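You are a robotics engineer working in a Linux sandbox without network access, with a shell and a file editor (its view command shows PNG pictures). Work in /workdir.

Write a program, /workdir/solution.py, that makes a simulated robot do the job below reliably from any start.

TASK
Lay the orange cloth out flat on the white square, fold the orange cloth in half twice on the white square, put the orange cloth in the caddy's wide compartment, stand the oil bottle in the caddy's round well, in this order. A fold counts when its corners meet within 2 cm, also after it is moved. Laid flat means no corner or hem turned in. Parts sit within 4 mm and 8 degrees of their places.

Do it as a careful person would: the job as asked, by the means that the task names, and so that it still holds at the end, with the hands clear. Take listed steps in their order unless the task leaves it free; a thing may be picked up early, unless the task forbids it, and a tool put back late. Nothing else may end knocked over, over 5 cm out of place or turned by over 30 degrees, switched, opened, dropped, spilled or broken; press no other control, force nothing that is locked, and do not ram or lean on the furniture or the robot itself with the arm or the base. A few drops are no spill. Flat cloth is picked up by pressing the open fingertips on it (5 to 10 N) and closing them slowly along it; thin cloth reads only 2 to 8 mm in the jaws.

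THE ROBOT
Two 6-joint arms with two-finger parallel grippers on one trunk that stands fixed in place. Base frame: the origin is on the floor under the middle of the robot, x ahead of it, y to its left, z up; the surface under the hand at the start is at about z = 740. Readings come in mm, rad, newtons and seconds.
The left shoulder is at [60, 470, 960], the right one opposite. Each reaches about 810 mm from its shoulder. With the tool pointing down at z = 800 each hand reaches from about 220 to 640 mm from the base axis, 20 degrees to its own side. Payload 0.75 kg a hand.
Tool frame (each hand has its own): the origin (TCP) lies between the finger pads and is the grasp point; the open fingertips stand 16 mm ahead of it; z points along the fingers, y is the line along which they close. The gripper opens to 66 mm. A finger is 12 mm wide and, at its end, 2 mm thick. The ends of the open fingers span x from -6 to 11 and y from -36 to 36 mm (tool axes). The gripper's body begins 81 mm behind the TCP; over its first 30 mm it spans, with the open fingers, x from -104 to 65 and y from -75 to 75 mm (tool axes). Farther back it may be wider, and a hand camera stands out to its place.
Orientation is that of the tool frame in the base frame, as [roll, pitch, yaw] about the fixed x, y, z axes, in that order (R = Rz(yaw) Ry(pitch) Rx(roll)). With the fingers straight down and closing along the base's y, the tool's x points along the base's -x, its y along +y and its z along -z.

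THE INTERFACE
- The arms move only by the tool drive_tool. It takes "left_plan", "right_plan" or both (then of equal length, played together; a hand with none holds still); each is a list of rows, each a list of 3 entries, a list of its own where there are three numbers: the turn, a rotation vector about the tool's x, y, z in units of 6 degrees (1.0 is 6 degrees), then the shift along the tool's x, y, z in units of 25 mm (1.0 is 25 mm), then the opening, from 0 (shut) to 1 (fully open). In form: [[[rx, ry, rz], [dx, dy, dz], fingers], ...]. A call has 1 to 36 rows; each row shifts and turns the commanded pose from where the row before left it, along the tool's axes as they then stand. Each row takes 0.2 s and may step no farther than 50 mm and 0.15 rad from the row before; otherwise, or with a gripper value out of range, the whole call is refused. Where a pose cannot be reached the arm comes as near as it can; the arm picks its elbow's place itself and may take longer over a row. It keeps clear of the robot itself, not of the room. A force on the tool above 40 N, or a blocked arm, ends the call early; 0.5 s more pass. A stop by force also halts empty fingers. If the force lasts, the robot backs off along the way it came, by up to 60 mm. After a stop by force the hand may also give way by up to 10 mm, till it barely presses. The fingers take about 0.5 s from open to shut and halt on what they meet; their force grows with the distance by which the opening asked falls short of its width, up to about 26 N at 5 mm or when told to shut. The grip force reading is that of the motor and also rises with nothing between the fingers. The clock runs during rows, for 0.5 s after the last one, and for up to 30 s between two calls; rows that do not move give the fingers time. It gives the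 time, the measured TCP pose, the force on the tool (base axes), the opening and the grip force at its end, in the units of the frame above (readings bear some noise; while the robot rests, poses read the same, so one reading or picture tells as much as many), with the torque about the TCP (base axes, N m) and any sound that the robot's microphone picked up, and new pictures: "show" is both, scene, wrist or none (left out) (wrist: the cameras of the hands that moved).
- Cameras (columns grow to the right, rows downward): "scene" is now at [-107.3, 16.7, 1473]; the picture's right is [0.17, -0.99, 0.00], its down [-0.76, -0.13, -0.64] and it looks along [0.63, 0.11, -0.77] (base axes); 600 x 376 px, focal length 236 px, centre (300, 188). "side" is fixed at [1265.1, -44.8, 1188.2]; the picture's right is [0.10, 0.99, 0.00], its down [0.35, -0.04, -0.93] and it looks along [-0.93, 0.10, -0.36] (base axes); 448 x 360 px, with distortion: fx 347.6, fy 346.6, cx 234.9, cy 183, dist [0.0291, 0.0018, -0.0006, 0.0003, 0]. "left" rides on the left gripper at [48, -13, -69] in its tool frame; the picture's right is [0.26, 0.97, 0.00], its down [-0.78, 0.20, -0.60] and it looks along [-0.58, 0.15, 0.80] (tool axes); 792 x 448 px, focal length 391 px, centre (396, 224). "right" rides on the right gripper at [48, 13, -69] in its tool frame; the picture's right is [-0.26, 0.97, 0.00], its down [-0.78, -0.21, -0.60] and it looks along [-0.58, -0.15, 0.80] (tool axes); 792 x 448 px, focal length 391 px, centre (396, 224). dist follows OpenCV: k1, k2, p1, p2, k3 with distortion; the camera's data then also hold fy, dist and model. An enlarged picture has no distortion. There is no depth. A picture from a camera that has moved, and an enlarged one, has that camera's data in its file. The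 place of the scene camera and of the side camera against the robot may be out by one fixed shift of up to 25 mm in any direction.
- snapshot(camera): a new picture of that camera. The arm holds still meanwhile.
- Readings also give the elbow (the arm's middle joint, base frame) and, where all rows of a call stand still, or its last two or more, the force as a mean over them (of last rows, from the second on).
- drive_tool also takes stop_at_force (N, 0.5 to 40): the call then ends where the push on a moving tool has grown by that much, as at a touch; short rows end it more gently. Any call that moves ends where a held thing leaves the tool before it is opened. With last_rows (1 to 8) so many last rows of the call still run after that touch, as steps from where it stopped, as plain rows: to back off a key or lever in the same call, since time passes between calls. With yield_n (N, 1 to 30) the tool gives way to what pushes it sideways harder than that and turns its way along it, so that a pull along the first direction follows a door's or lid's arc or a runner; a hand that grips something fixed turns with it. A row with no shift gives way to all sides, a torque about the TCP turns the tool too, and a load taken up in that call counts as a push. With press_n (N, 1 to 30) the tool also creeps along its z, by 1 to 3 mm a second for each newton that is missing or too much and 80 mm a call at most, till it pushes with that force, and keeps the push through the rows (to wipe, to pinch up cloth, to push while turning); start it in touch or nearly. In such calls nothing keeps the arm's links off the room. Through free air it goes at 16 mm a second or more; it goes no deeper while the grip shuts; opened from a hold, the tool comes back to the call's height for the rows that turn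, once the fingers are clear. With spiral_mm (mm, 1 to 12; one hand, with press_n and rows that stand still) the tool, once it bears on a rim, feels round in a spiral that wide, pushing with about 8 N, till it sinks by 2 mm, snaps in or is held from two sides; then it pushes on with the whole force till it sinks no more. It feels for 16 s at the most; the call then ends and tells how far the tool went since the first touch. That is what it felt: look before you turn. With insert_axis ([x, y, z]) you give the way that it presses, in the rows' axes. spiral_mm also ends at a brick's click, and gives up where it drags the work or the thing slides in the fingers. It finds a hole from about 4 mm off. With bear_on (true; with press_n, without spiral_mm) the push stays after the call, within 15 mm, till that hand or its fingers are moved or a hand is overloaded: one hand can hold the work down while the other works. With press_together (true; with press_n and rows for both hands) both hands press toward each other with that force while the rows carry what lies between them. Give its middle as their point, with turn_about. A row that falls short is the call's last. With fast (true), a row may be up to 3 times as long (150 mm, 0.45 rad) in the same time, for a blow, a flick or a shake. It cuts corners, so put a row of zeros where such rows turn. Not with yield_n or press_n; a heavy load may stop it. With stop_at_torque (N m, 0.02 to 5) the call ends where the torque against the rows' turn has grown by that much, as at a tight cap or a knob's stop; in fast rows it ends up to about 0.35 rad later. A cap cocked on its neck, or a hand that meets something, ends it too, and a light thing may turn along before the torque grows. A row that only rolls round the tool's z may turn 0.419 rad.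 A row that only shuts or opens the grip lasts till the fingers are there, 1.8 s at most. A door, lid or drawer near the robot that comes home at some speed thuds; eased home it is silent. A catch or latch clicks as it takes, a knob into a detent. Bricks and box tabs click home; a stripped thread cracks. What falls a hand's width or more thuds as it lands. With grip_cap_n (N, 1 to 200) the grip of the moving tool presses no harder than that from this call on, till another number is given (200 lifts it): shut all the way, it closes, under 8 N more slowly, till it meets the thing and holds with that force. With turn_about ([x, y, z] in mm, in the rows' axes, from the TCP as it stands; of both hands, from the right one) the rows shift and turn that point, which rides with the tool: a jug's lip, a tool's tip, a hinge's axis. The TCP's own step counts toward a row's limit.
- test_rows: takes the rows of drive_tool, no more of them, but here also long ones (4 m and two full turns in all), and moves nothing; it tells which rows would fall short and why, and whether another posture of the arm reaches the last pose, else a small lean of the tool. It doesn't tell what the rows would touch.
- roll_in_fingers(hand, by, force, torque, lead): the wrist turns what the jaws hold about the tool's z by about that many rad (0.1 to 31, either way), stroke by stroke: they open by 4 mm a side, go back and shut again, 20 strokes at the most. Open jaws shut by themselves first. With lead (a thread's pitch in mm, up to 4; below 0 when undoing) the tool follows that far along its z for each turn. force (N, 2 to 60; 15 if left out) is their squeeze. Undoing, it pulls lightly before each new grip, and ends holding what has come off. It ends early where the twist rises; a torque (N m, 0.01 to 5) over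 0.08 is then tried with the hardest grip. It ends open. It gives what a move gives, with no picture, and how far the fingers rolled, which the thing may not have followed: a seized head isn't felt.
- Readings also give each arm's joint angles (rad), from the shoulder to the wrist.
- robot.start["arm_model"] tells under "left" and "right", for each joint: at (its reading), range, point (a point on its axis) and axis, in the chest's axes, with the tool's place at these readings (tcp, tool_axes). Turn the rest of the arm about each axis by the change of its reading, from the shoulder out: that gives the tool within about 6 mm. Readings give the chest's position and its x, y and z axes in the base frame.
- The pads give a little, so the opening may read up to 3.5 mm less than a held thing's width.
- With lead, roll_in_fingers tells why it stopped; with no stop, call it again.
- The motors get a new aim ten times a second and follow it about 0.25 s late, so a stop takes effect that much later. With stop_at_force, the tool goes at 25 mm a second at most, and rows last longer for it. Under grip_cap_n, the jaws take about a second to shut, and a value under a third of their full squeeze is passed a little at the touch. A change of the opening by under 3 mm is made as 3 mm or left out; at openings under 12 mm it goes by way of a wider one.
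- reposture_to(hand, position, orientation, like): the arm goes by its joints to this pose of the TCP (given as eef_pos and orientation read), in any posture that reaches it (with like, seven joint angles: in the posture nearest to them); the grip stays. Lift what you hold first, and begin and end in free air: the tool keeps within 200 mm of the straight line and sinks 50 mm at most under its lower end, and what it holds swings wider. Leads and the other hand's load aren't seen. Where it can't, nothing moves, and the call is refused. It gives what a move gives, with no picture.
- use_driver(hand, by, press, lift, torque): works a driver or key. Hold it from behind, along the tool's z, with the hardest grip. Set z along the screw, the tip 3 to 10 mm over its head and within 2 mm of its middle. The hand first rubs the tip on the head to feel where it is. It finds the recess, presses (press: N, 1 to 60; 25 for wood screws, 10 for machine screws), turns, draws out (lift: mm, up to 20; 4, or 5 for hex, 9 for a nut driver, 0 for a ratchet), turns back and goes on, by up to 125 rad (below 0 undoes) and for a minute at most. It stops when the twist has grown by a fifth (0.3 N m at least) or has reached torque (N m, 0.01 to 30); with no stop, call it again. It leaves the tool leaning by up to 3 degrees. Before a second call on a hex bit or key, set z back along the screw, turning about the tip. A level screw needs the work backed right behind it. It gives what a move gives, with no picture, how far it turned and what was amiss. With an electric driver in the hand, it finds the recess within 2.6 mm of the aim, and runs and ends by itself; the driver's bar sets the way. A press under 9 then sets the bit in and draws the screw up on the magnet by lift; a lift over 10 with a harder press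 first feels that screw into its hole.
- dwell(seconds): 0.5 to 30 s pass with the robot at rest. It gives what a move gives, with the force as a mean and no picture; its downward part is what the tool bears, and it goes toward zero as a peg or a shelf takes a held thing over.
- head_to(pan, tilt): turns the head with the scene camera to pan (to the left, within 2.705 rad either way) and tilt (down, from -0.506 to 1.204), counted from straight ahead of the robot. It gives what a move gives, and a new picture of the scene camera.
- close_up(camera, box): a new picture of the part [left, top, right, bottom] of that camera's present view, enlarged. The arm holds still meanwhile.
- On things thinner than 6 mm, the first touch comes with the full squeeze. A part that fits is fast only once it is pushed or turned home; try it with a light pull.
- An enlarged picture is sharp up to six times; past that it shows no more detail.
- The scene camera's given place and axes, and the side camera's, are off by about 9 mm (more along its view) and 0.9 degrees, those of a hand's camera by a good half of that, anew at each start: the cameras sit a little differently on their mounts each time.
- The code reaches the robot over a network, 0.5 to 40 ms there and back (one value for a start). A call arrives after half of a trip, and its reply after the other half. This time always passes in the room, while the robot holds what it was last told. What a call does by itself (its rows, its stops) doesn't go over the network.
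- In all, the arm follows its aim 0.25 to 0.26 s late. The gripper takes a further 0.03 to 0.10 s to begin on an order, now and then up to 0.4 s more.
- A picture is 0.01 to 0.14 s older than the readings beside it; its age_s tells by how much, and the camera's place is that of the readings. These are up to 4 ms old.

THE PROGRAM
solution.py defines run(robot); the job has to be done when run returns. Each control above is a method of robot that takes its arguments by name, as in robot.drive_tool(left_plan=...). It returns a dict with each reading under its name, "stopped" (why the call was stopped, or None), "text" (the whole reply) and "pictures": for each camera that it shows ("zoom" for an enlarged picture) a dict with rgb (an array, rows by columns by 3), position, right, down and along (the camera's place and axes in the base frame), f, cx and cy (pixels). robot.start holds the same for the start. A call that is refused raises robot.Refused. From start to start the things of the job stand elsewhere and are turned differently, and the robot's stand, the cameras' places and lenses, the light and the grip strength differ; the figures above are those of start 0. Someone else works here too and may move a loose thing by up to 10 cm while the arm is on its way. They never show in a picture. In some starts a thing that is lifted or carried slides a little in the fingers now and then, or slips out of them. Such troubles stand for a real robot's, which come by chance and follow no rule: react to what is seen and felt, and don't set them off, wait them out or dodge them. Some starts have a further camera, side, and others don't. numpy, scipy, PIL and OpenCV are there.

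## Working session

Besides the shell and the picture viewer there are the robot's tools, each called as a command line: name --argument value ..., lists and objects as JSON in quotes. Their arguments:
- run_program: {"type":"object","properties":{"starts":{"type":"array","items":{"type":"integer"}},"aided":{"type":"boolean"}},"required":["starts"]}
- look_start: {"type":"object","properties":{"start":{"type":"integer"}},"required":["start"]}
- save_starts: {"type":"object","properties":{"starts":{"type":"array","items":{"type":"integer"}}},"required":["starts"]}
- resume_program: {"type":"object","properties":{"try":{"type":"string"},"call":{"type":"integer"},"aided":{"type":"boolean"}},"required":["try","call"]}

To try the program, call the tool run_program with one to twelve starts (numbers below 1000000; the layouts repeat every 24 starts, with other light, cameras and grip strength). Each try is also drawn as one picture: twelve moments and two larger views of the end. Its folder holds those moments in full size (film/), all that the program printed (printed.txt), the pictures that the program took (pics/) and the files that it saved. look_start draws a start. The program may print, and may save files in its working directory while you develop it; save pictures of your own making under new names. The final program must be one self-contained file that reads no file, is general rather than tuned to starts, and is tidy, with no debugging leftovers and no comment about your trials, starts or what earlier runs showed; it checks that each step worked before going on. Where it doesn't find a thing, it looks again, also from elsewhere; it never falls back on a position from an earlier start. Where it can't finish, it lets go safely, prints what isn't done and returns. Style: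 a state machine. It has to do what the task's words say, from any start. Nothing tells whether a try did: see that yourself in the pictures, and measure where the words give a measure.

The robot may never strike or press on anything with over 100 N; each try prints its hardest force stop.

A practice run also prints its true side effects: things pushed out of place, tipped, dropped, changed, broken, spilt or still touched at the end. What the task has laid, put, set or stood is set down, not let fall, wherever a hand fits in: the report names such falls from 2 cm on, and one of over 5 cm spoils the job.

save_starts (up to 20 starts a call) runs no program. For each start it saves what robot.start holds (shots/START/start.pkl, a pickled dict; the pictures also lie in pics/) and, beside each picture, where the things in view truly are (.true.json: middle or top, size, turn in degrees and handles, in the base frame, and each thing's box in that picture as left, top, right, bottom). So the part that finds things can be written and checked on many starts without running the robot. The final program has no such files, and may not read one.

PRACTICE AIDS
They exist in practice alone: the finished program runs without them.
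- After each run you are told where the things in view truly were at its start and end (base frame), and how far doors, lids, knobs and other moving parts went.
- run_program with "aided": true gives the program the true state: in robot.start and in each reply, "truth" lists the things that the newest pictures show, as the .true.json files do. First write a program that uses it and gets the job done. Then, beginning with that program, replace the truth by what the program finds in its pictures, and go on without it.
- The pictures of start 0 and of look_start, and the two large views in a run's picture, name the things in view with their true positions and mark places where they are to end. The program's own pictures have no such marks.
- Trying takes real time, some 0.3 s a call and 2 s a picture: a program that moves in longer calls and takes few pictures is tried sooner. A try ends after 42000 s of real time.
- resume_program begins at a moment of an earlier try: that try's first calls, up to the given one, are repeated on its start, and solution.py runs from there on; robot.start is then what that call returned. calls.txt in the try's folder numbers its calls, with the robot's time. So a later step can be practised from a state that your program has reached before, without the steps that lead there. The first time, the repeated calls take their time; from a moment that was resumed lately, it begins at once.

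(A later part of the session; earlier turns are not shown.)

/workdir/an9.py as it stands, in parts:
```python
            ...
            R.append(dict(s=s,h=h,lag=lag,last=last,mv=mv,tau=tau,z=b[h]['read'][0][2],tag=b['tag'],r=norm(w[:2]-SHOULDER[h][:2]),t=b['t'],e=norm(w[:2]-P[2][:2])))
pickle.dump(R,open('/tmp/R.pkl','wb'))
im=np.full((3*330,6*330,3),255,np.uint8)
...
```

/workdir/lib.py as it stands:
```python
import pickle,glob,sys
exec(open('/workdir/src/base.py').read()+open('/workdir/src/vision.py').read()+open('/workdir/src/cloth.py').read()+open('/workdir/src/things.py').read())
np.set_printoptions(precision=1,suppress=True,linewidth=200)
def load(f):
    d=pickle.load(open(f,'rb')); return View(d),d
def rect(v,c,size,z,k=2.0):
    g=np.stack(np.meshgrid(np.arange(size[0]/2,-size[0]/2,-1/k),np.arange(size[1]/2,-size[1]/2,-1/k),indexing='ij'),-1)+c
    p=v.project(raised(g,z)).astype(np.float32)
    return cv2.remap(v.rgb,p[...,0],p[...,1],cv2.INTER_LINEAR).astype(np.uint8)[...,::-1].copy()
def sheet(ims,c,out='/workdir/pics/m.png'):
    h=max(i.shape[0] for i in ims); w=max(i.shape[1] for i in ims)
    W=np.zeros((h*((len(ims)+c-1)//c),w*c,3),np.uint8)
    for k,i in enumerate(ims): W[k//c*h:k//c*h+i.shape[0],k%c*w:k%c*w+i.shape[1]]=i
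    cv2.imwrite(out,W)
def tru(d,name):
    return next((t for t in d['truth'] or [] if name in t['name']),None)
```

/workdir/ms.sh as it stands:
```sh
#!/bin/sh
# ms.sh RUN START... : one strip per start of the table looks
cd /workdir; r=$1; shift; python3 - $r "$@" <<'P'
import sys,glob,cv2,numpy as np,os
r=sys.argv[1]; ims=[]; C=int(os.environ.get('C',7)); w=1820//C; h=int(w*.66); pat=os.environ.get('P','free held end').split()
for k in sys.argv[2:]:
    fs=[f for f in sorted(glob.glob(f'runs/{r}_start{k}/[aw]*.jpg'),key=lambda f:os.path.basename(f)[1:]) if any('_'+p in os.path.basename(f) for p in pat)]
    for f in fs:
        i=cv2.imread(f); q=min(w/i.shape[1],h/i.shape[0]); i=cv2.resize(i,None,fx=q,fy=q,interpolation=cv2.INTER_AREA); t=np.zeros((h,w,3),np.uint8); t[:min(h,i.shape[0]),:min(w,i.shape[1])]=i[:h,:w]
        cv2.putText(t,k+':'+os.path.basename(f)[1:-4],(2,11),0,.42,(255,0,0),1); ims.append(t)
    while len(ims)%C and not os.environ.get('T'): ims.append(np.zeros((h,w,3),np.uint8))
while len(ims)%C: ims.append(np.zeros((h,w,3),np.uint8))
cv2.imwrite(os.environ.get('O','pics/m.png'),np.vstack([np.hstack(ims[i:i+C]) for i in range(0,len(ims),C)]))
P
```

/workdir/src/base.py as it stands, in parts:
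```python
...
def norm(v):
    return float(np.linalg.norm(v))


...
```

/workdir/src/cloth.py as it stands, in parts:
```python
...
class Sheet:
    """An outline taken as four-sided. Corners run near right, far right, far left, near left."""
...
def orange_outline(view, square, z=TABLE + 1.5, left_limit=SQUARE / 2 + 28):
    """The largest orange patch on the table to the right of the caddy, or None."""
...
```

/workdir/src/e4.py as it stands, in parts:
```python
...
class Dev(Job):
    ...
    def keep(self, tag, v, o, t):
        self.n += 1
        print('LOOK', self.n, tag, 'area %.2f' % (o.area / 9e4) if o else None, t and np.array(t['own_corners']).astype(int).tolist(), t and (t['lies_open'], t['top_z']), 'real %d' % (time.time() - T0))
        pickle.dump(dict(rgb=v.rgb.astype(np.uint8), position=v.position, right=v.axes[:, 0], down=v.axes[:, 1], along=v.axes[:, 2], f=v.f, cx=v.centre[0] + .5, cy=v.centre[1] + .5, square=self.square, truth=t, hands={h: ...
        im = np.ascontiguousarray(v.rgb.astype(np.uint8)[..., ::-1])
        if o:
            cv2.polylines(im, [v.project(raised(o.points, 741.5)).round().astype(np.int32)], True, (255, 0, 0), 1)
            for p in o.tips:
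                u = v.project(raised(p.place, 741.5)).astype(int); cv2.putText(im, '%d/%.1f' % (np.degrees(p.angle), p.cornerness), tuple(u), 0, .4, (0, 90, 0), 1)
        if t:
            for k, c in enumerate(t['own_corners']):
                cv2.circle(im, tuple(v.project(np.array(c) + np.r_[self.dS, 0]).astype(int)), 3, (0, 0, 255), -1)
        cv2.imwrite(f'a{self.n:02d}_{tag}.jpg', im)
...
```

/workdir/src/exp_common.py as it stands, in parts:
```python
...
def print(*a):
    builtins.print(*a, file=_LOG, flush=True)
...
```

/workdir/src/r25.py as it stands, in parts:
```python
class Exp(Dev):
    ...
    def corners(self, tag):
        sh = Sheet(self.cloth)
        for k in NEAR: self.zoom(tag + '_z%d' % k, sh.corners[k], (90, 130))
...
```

View /workdir/pics/m.png

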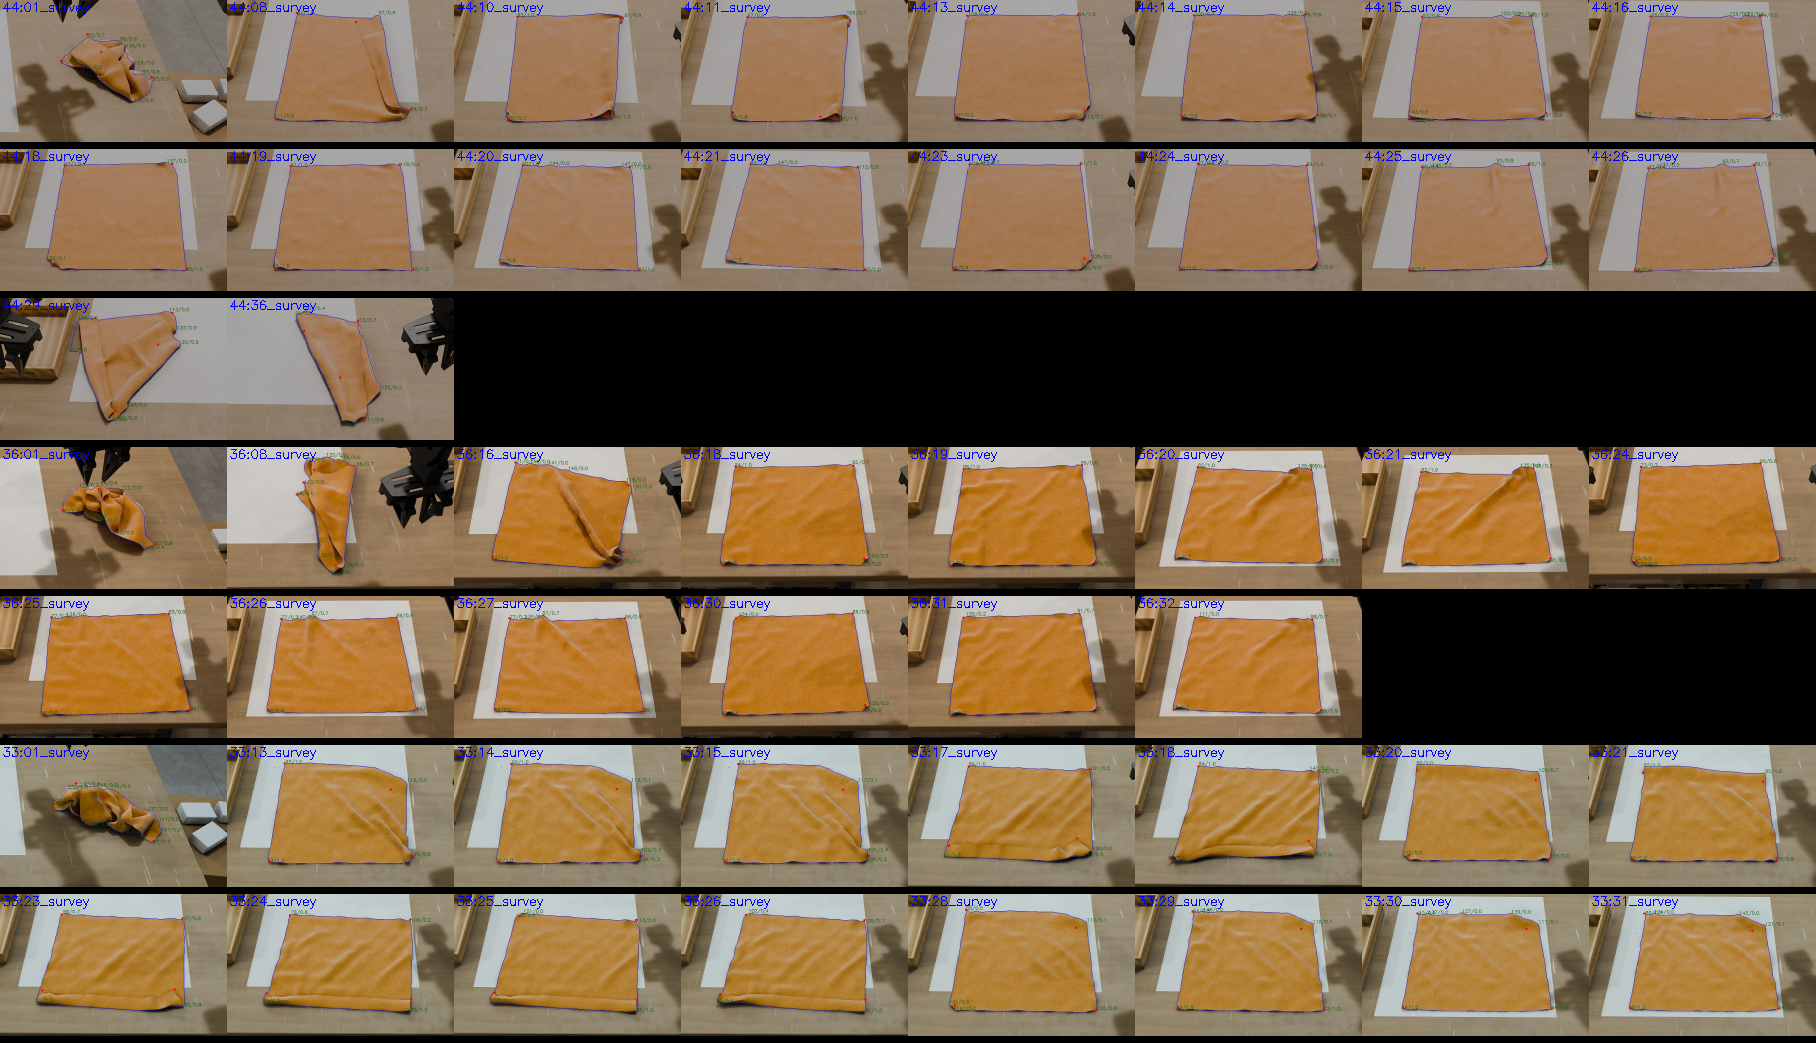

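```bash
cd /workdir && for k in 36 44; do echo == $k; awk '/^## tug/{p=1} /^## (take|smooth|fold)/{p=0} p' runs/044_start$k/log.txt | grep -v "hand->\|sheet" | cut -c1-210 | head -14; done; C=9 P="survey take hang" ./ms.sh 044 29; grep -h "GRIP\|covered" runs/044_start*/log.txt | cut -c1-150 | head -60
```

```text
== 36
## tug 195.1 call 122
  drag<slide_to            t=197.4 | l [571.1 132.5 758.9] lag[-3.3  0.   0.5] F[-9  5  4] w15.8 | r [ 588.3 -134.8  757.6] lag[-1.  -3.9 -0.8] F[-9 -7  4] w16.0
  press_on<drag            t=198.6 | l [571.2 132.8 744.8] lag[-3.2  0.3 -1.5] F[-4  4  9] w15.8 | r [ 588.7 -134.2  744.4] lag[-0.6 -3.3 -2. ] F[2 0 8] w16.0
  drag<slide_to            t=201.3 | l [678.7 125.4 745.3] lag[ -8.3 -10.5   1. ] F[-13   6  13] w15.8 | r [ 680.6 -127.   743.8] lag[-6.5  8.9 -0. ] F[ 3  4 11] w16.0
  drag<slide_to            t=202.5 | l [685.9 138.1 784.7] lag[-1.1  2.2 -4.6] F[ 8 -4 -7] w15.8 | r [ 688.3 -139.   782. ] lag[ 1.3 -3.1 -6.9] F[12  7 -6] w16.0
## survey 202.5 call 126
LOOK 20 survey area 0.99 [[711, -145, 741], [420, -140, 749], [427, 168, 742], [720, 146, 744]] (0.96, 756.0) real 1345
## tug 204.6 call 129
  drag<slide_to            t=207.0 | l [678.7 128.4 759.3] lag[-3.   1.4  1. ] F[-14   8   3] w15.7 | r [ 662.4 -135.   759.1] lag[-0.2 -1.5  0.8] F[-13  -8   5] w16.0
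  press_on<drag            t=208.1 | l [679.7 128.  745.8] lag[-2.   1.  -0.4] F[-2  0 10] w15.7 | r [ 662.1 -135.2  744.9] lag[-0.6 -1.6 -1.4] F[2 0 9] w16.0
  drag<slide_to            t=209.1 | l [679.8 128.  745.6] lag[-5.3 -6.6  0.2] F[ 7 -6 11] w15.7 | r [ 680.3 -129.3  744.3] lag[-4.8  5.3 -0.1] F[-15  -7  14] w16.0
  drag<slide_to            t=210.2 | l [682.1 132.4 788.8] lag[-3.  -2.2 -1.5] F[13 -9 -8] w15.7 | r [ 684.6 -134.3  785.2] lag[-0.5  0.4 -4.2] F[10  6 -7] w16.0
## survey 210.2 call 133
LOOK 21 survey area 0.98 [[727, -136, 745], [436, -146, 749], [426, 162, 742], [719, 148, 743]] (0.94, 759.0) real 1381
== 44
## tug 149.2 call 95
  drag<slide_to            t=151.3 | l [580.9 132.3 752. ] lag[-3.9 -0.3 -4. ] F[-12   7   5] w16.3 | r [ 581.2 -120.9  757.8] lag[-1.  -1.5  0.2] F[-10  -7   3] w15.9
  press_on<drag            t=152.4 | l [582.7 131.1 743.9] lag[-2.1 -1.5 -0. ] F[ 3 -1 10] w16.3 | r [ 580.6 -122.2  742.5] lag[-1.5 -2.8 -3.1] F[7 6 9] w15.9
  drag<slide_to            t=154.3 | l [638.8 150.8 743.8] lag[-10.6 -12.5   0.4] F[-15   6  13] w16.3 | r [643.4 -95.4 742. ] lag[-6.   1.3  0. ] F[-15 -10  12] w15.9
  drag<slide_to            t=155.4 | l [649.2 164.  790.7] lag[-0.2  0.6  2.3] F[18 -9 -4] w16.3 | r [649.3 -98.2 786.9] lag[-0.  -1.5 -0. ] F[17 12 -6] w15.9
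## survey 155.4 call 99
LOOK 15 survey area 1.02 [[360, 173, 751], [362, -112, 757], [675, -103, 745], [667, 181, 745]] (0.99, 757.0) real 939
## tug 157.5 call 102
  drag<slide_to            t=159.8 | l [640.2 153.8 757.3] lag[-1.6 -0.7  1.2] F[-7  4  3] w15.9 | r [648.6 -96.4 758.3] lag[-1.4 -0.8  0.4] F[-15 -10   4] w15.9
  press_on<drag            t=161.1 | l [640.3 154.1 744.2] lag[-1.5 -0.5  0. ] F[ 7 -3 11] w15.9 | r [647.1 -96.5 742.7] lag[-2.8 -0.9 -3.1] F[6 4 8] w15.9
  drag<slide_to            t=162.0 | l [646.5 152.7 744.1] lag[-9.1 -9.8  0.5] F[-17   6  12] w15.9 | r [650.1 -95.  742.4] lag[-5.5  0.7  0.2] F[-14  -9  13] w15.9
  drag<slide_to            t=163.1 | l [657.1 161.1 788.8] lag[ 1.5 -1.3  0.1] F[10 -6 -6] w15.9 | r [652.7 -97.9 781.7] lag[-2.9 -2.2 -5.5] F[ 6  4 -7] w15.9
## survey 163.1 call 106
LOOK 16 survey area 1.02 [[365, 177, 751], [363, -109, 757], [676, -106, 745], [672, 181, 745]] (1.0, 757.0) real 989
   well [102.1 329.9] yaw 0.01 covered 0
   well [102.  329.8] yaw 0.01 covered 9
   well [102.1 329.9] yaw 0.01 covered 9
   well [102.1 329.9] yaw 0.01 covered 9
   well [102.1 329.9] yaw 0.01 covered 9
   well [102.1 329.9] yaw 0.01 covered 9
   GRIP foot [592.6 493.6 794.1] changed [0. 0. 0.] slide None None
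   GRIP foot [603.  343.8 795.8] changed [0. 0. 0.] slide None None
   well [ 99.9 330.3] yaw 0.01 covered 0
   well [ 99.9 330.1] yaw 0.01 covered 9
   well [ 99.9 330.1] yaw 0.01 covered 9
   well [ 99.9 330.3] yaw 0.01 covered 9
   GRIP foot [527.9 541.5 793.5] changed [0. 0. 0.] slide None None
   GRIP foot [539.  390.4 795.5] changed [0. 0. 0.] slide None None
   well [105.5 328.7] yaw -0.01 covered 0
   well [105.7 328.5] yaw -0.01 covered 9
   well [105.7 328.7] yaw -0.01 covered 9
   well [105.5 328.7] yaw -0.01 covered 9
   GRIP foot [645.2 535.7 793.5] changed [0. 0. 0.] slide None None
   GRIP foot [653.6 382.6 794.3] changed [0. 0. 0.] slide None None
   well [101.2 329.9] yaw 0.01 covered 0
   well [101.2 329.9] yaw 0.01 covered 0
   well [101.4 330.1] yaw 0.01 covered 9
   well [101.2 330.1] yaw 0.01 covered 9
   well [101.2 330.5] yaw 0.01 covered 9
   GRIP foot [687.1 489.3 793.9] changed [0. 0. 0.] slide None None
   GRIP foot [701.6 337.3 796.5] changed [0. 0. 0.] slide None None
   well [102.2 342.6] yaw 0.04 covered 0
   well [102.2 342.6] yaw 0.04 covered 9
   well [102.2 342.6] yaw 0.04 covered 9
   well [102.4 342.4] yaw 0.04 covered 9
   GRIP foot [584.  399.1 794.2] changed [0. 0. 0.] slide -6.0 None
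   GRIP foot [602.1 246.7 799. ] changed [0. 0. 0.] slide -2.0 None
   well [103.5 329. ] yaw 0.00 covered 1
   well [103.5 329. ] yaw 0.00 covered 9
   well [103.5 329. ] yaw 0.00 covered 9
   well [103.5 329.4] yaw 0.00 covered 9
   GRIP foot [687.4 482.5 793.7] changed [0. 0. 0.] slide None None
   GRIP foot [697.8 333.3 797.8] changed [0. 0. 0.] slide None None
   well [102.1 329.8] yaw 0.01 covered 0
   well [101.9 329.8] yaw 0.01 covered 9
   well [101.9 329.8] yaw 0.01 covered 9
   well [101.9 329.8] yaw 0.01 covered 9
   GRIP foot [587.  491.9 795.4] changed [0. 0. 0.] slide 0.0 None
   GRIP foot [595.3 339.7 796.9] changed [0. 0. 0.] slide None None
   well [101.7 329.6] yaw 0.00 covered 0
   well [101.7 329.6] yaw 0.01 covered 9
   well [101.5 329.6] yaw 0.01 covered 9
   well [101.6 329.6] yaw 0.01 covered 9
   GRIP foot [492.1 487.8 796.2] changed [0. 0. 0.] slide None None
   GRIP foot [505.7 335.3 797.8] changed [0. 0. 0.] slide None None
   well [ 99.3 330.5] yaw 0.01 covered 0
   well [ 99.2 330.5] yaw 0.01 covered 9
   well [ 99.2 330.5] yaw 0.01 covered 9
   well [ 99.2 330.5] yaw 0.01 covered 9
   GRIP foot [486.8 492.2 778.7] changed [ 2.6  0.  14.8] slide 0.0 None
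   GRIP foot [500.9 342.9 795.2] changed [0. 0. 0.] slide 1.0 None
   well [103.  329.4] yaw 0.00 covered 0
   well [103.  329.4] yaw 0.00 covered 9
   well [103.  329.4] yaw 0.00 covered 9
```

View /workdir/pics/m.png

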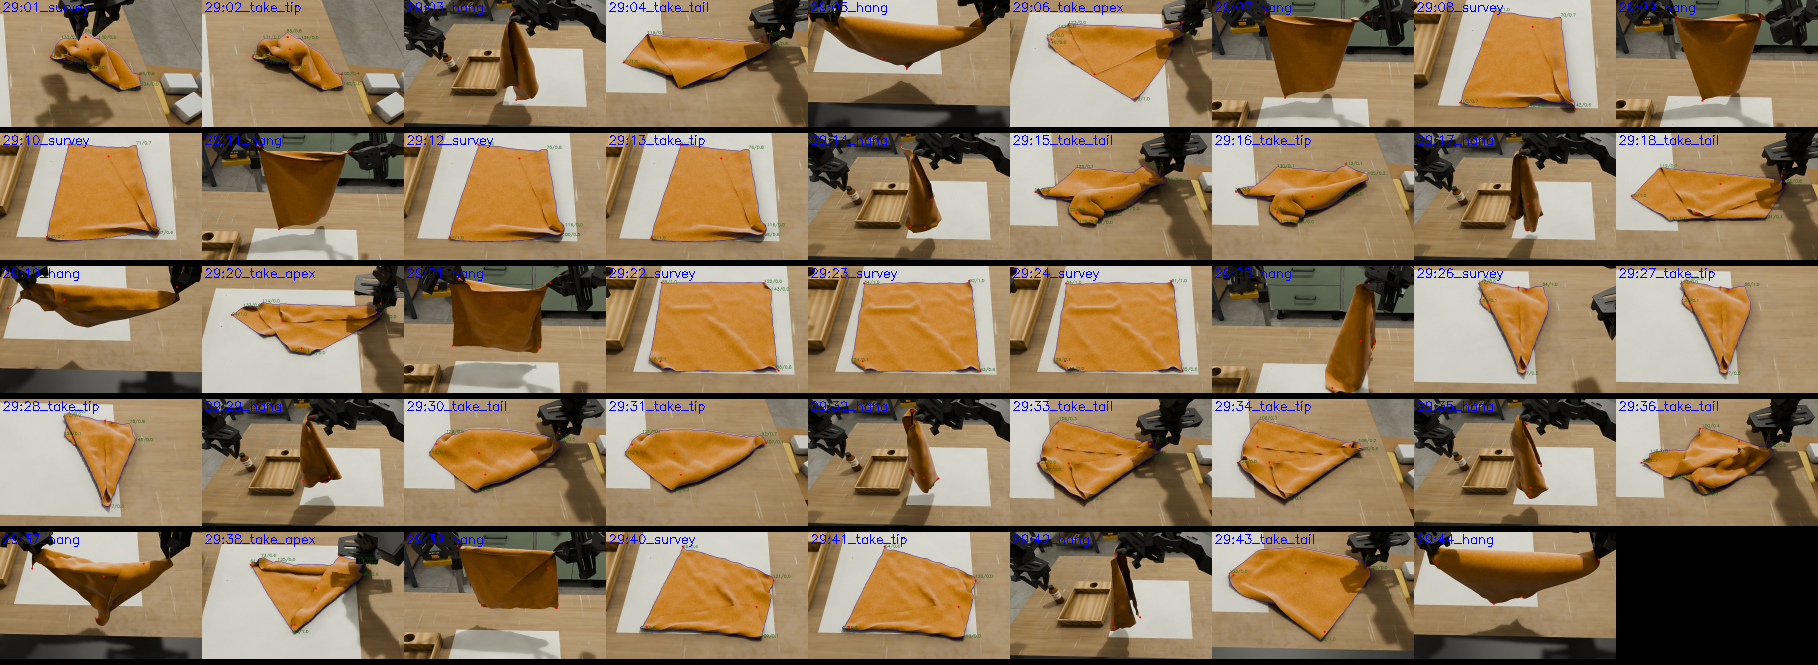

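```bash
cd /workdir && cat > an45.py <<'E'
from lib import *
import sys
rows=[]; ims=[]
for r in sys.argv[1:]:
  for f in sorted(glob.glob(f'runs/{r}_start*/v*_survey.pkl')):
    v,d=load(f); o=orange_outline(v,d['square'])
    if o is None or o.area<.95*9e4 or not d['truth']: continue
    s=Sheet(o); C=np.array(d['truth']['own_corners'],float); C[:,:2]+=d['dS']
    for k in range(4):
        c=C[np.argmin(np.linalg.norm(C[:,:2]-s.corners[k],axis=1))]
        rows.append((k in(0,3),s.gaps[k],s.cuts[k],c[2]-741,(c[:2]-s.corners[k])@s.inward[k]))
        if k in (0,3) and r==sys.argv[1]:
            i=rect(v,s.corners[k]+12*s.inward[k],(60,60),741,1.9); cv2.putText(i,'z%d in%d g%.0f'%(c[2]-741,rows[-1][4],s.gaps[k]),(1,10),0,.36,(255,0,0),1); ims.append((c[2],i))
R=np.array(rows); pickle.dump(R,open('/tmp/R.pkl','wb'))
for near in (1,0):
    Q=R[R[:,0]==near]
    for name,m in (('flat',(Q[:,3]<=2)&(Q[:,4]<7)),('z3-5',(Q[:,3]>2)&(Q[:,3]<=5)),('z6-12',(Q[:,3]>5)&(Q[:,3]<=12)),('z>12',Q[:,3]>12),('tuck',(Q[:,3]<=2)&(Q[:,4]>=7))):
        if m.sum(): print('near' if near else 'far',name,m.sum(),'gap',np.percentile(Q[m,1],[10,25,50,75,90]),'cut',np.percentile(Q[m,2],[10,25,50,75,90]),'in',np.percentile(Q[m,4],[10,50,90]))
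ims.sort(key=lambda t:t[0]); sheet([i for _,i in ims],16)
E
python3 an45.py 044 033
```

```text
near flat 86 gap [-1.   0.3  1.7  3.5  4.8] cut [0.4 1.  1.6 2.6 3.7] in [-1.7  1.2  4.7]
near z3-5 41 gap [-3.6  0.6  3.1  4.7  8.9] cut [0.5 1.5 2.7 3.6 5.4] in [-6.1  1.4  8. ]
near z6-12 135 gap [ 2.1  3.4  6.4  9.5 13.1] cut [ 2.5  5.   6.2  8.5 11.4] in [-0.6  4.7 16.9]
near z>12 38 gap [ 7.2  9.2 11.2 13.6 17.7] cut [ 7.5  9.  11.  13.3 20. ] in [ 4.5 11.3 27.3]
near tuck 24 gap [ 5.9  6.6 10.2 11.  25.6] cut [ 9.5 11.  11.9 13.4 22.1] in [ 7.5 11.9 49.7]
far flat 184 gap [-1.8  0.2  2.1  4.7  6.8] cut [1.2 1.7 3.5 5.4 6.8] in [-4.1  0.   4.2]
far z3-5 34 gap [-5.9 -2.3  0.8  5.4  6.6] cut [-0.5  1.3  1.8  3.   4.6] in [-7.1  1.4  7.1]
far z6-12 68 gap [-5.9 -3.6 -0.1  2.3  5.7] cut [-0.1  0.3  1.3  1.9  4.1] in [-2.1  4.3  9.7]
far z>12 13 gap [-6.4 -4.9  0.5  5.1 13.9] cut [-0.4  0.   1.6  2.8 10.4] in [ 4.1 10.2 33.2]
far tuck 25 gap [ 4.3  6.2 10.2 13.7 15.5] cut [ 6.7  8.   9.5 12.7 16.4] in [ 8.6 15.5 48.7]
```

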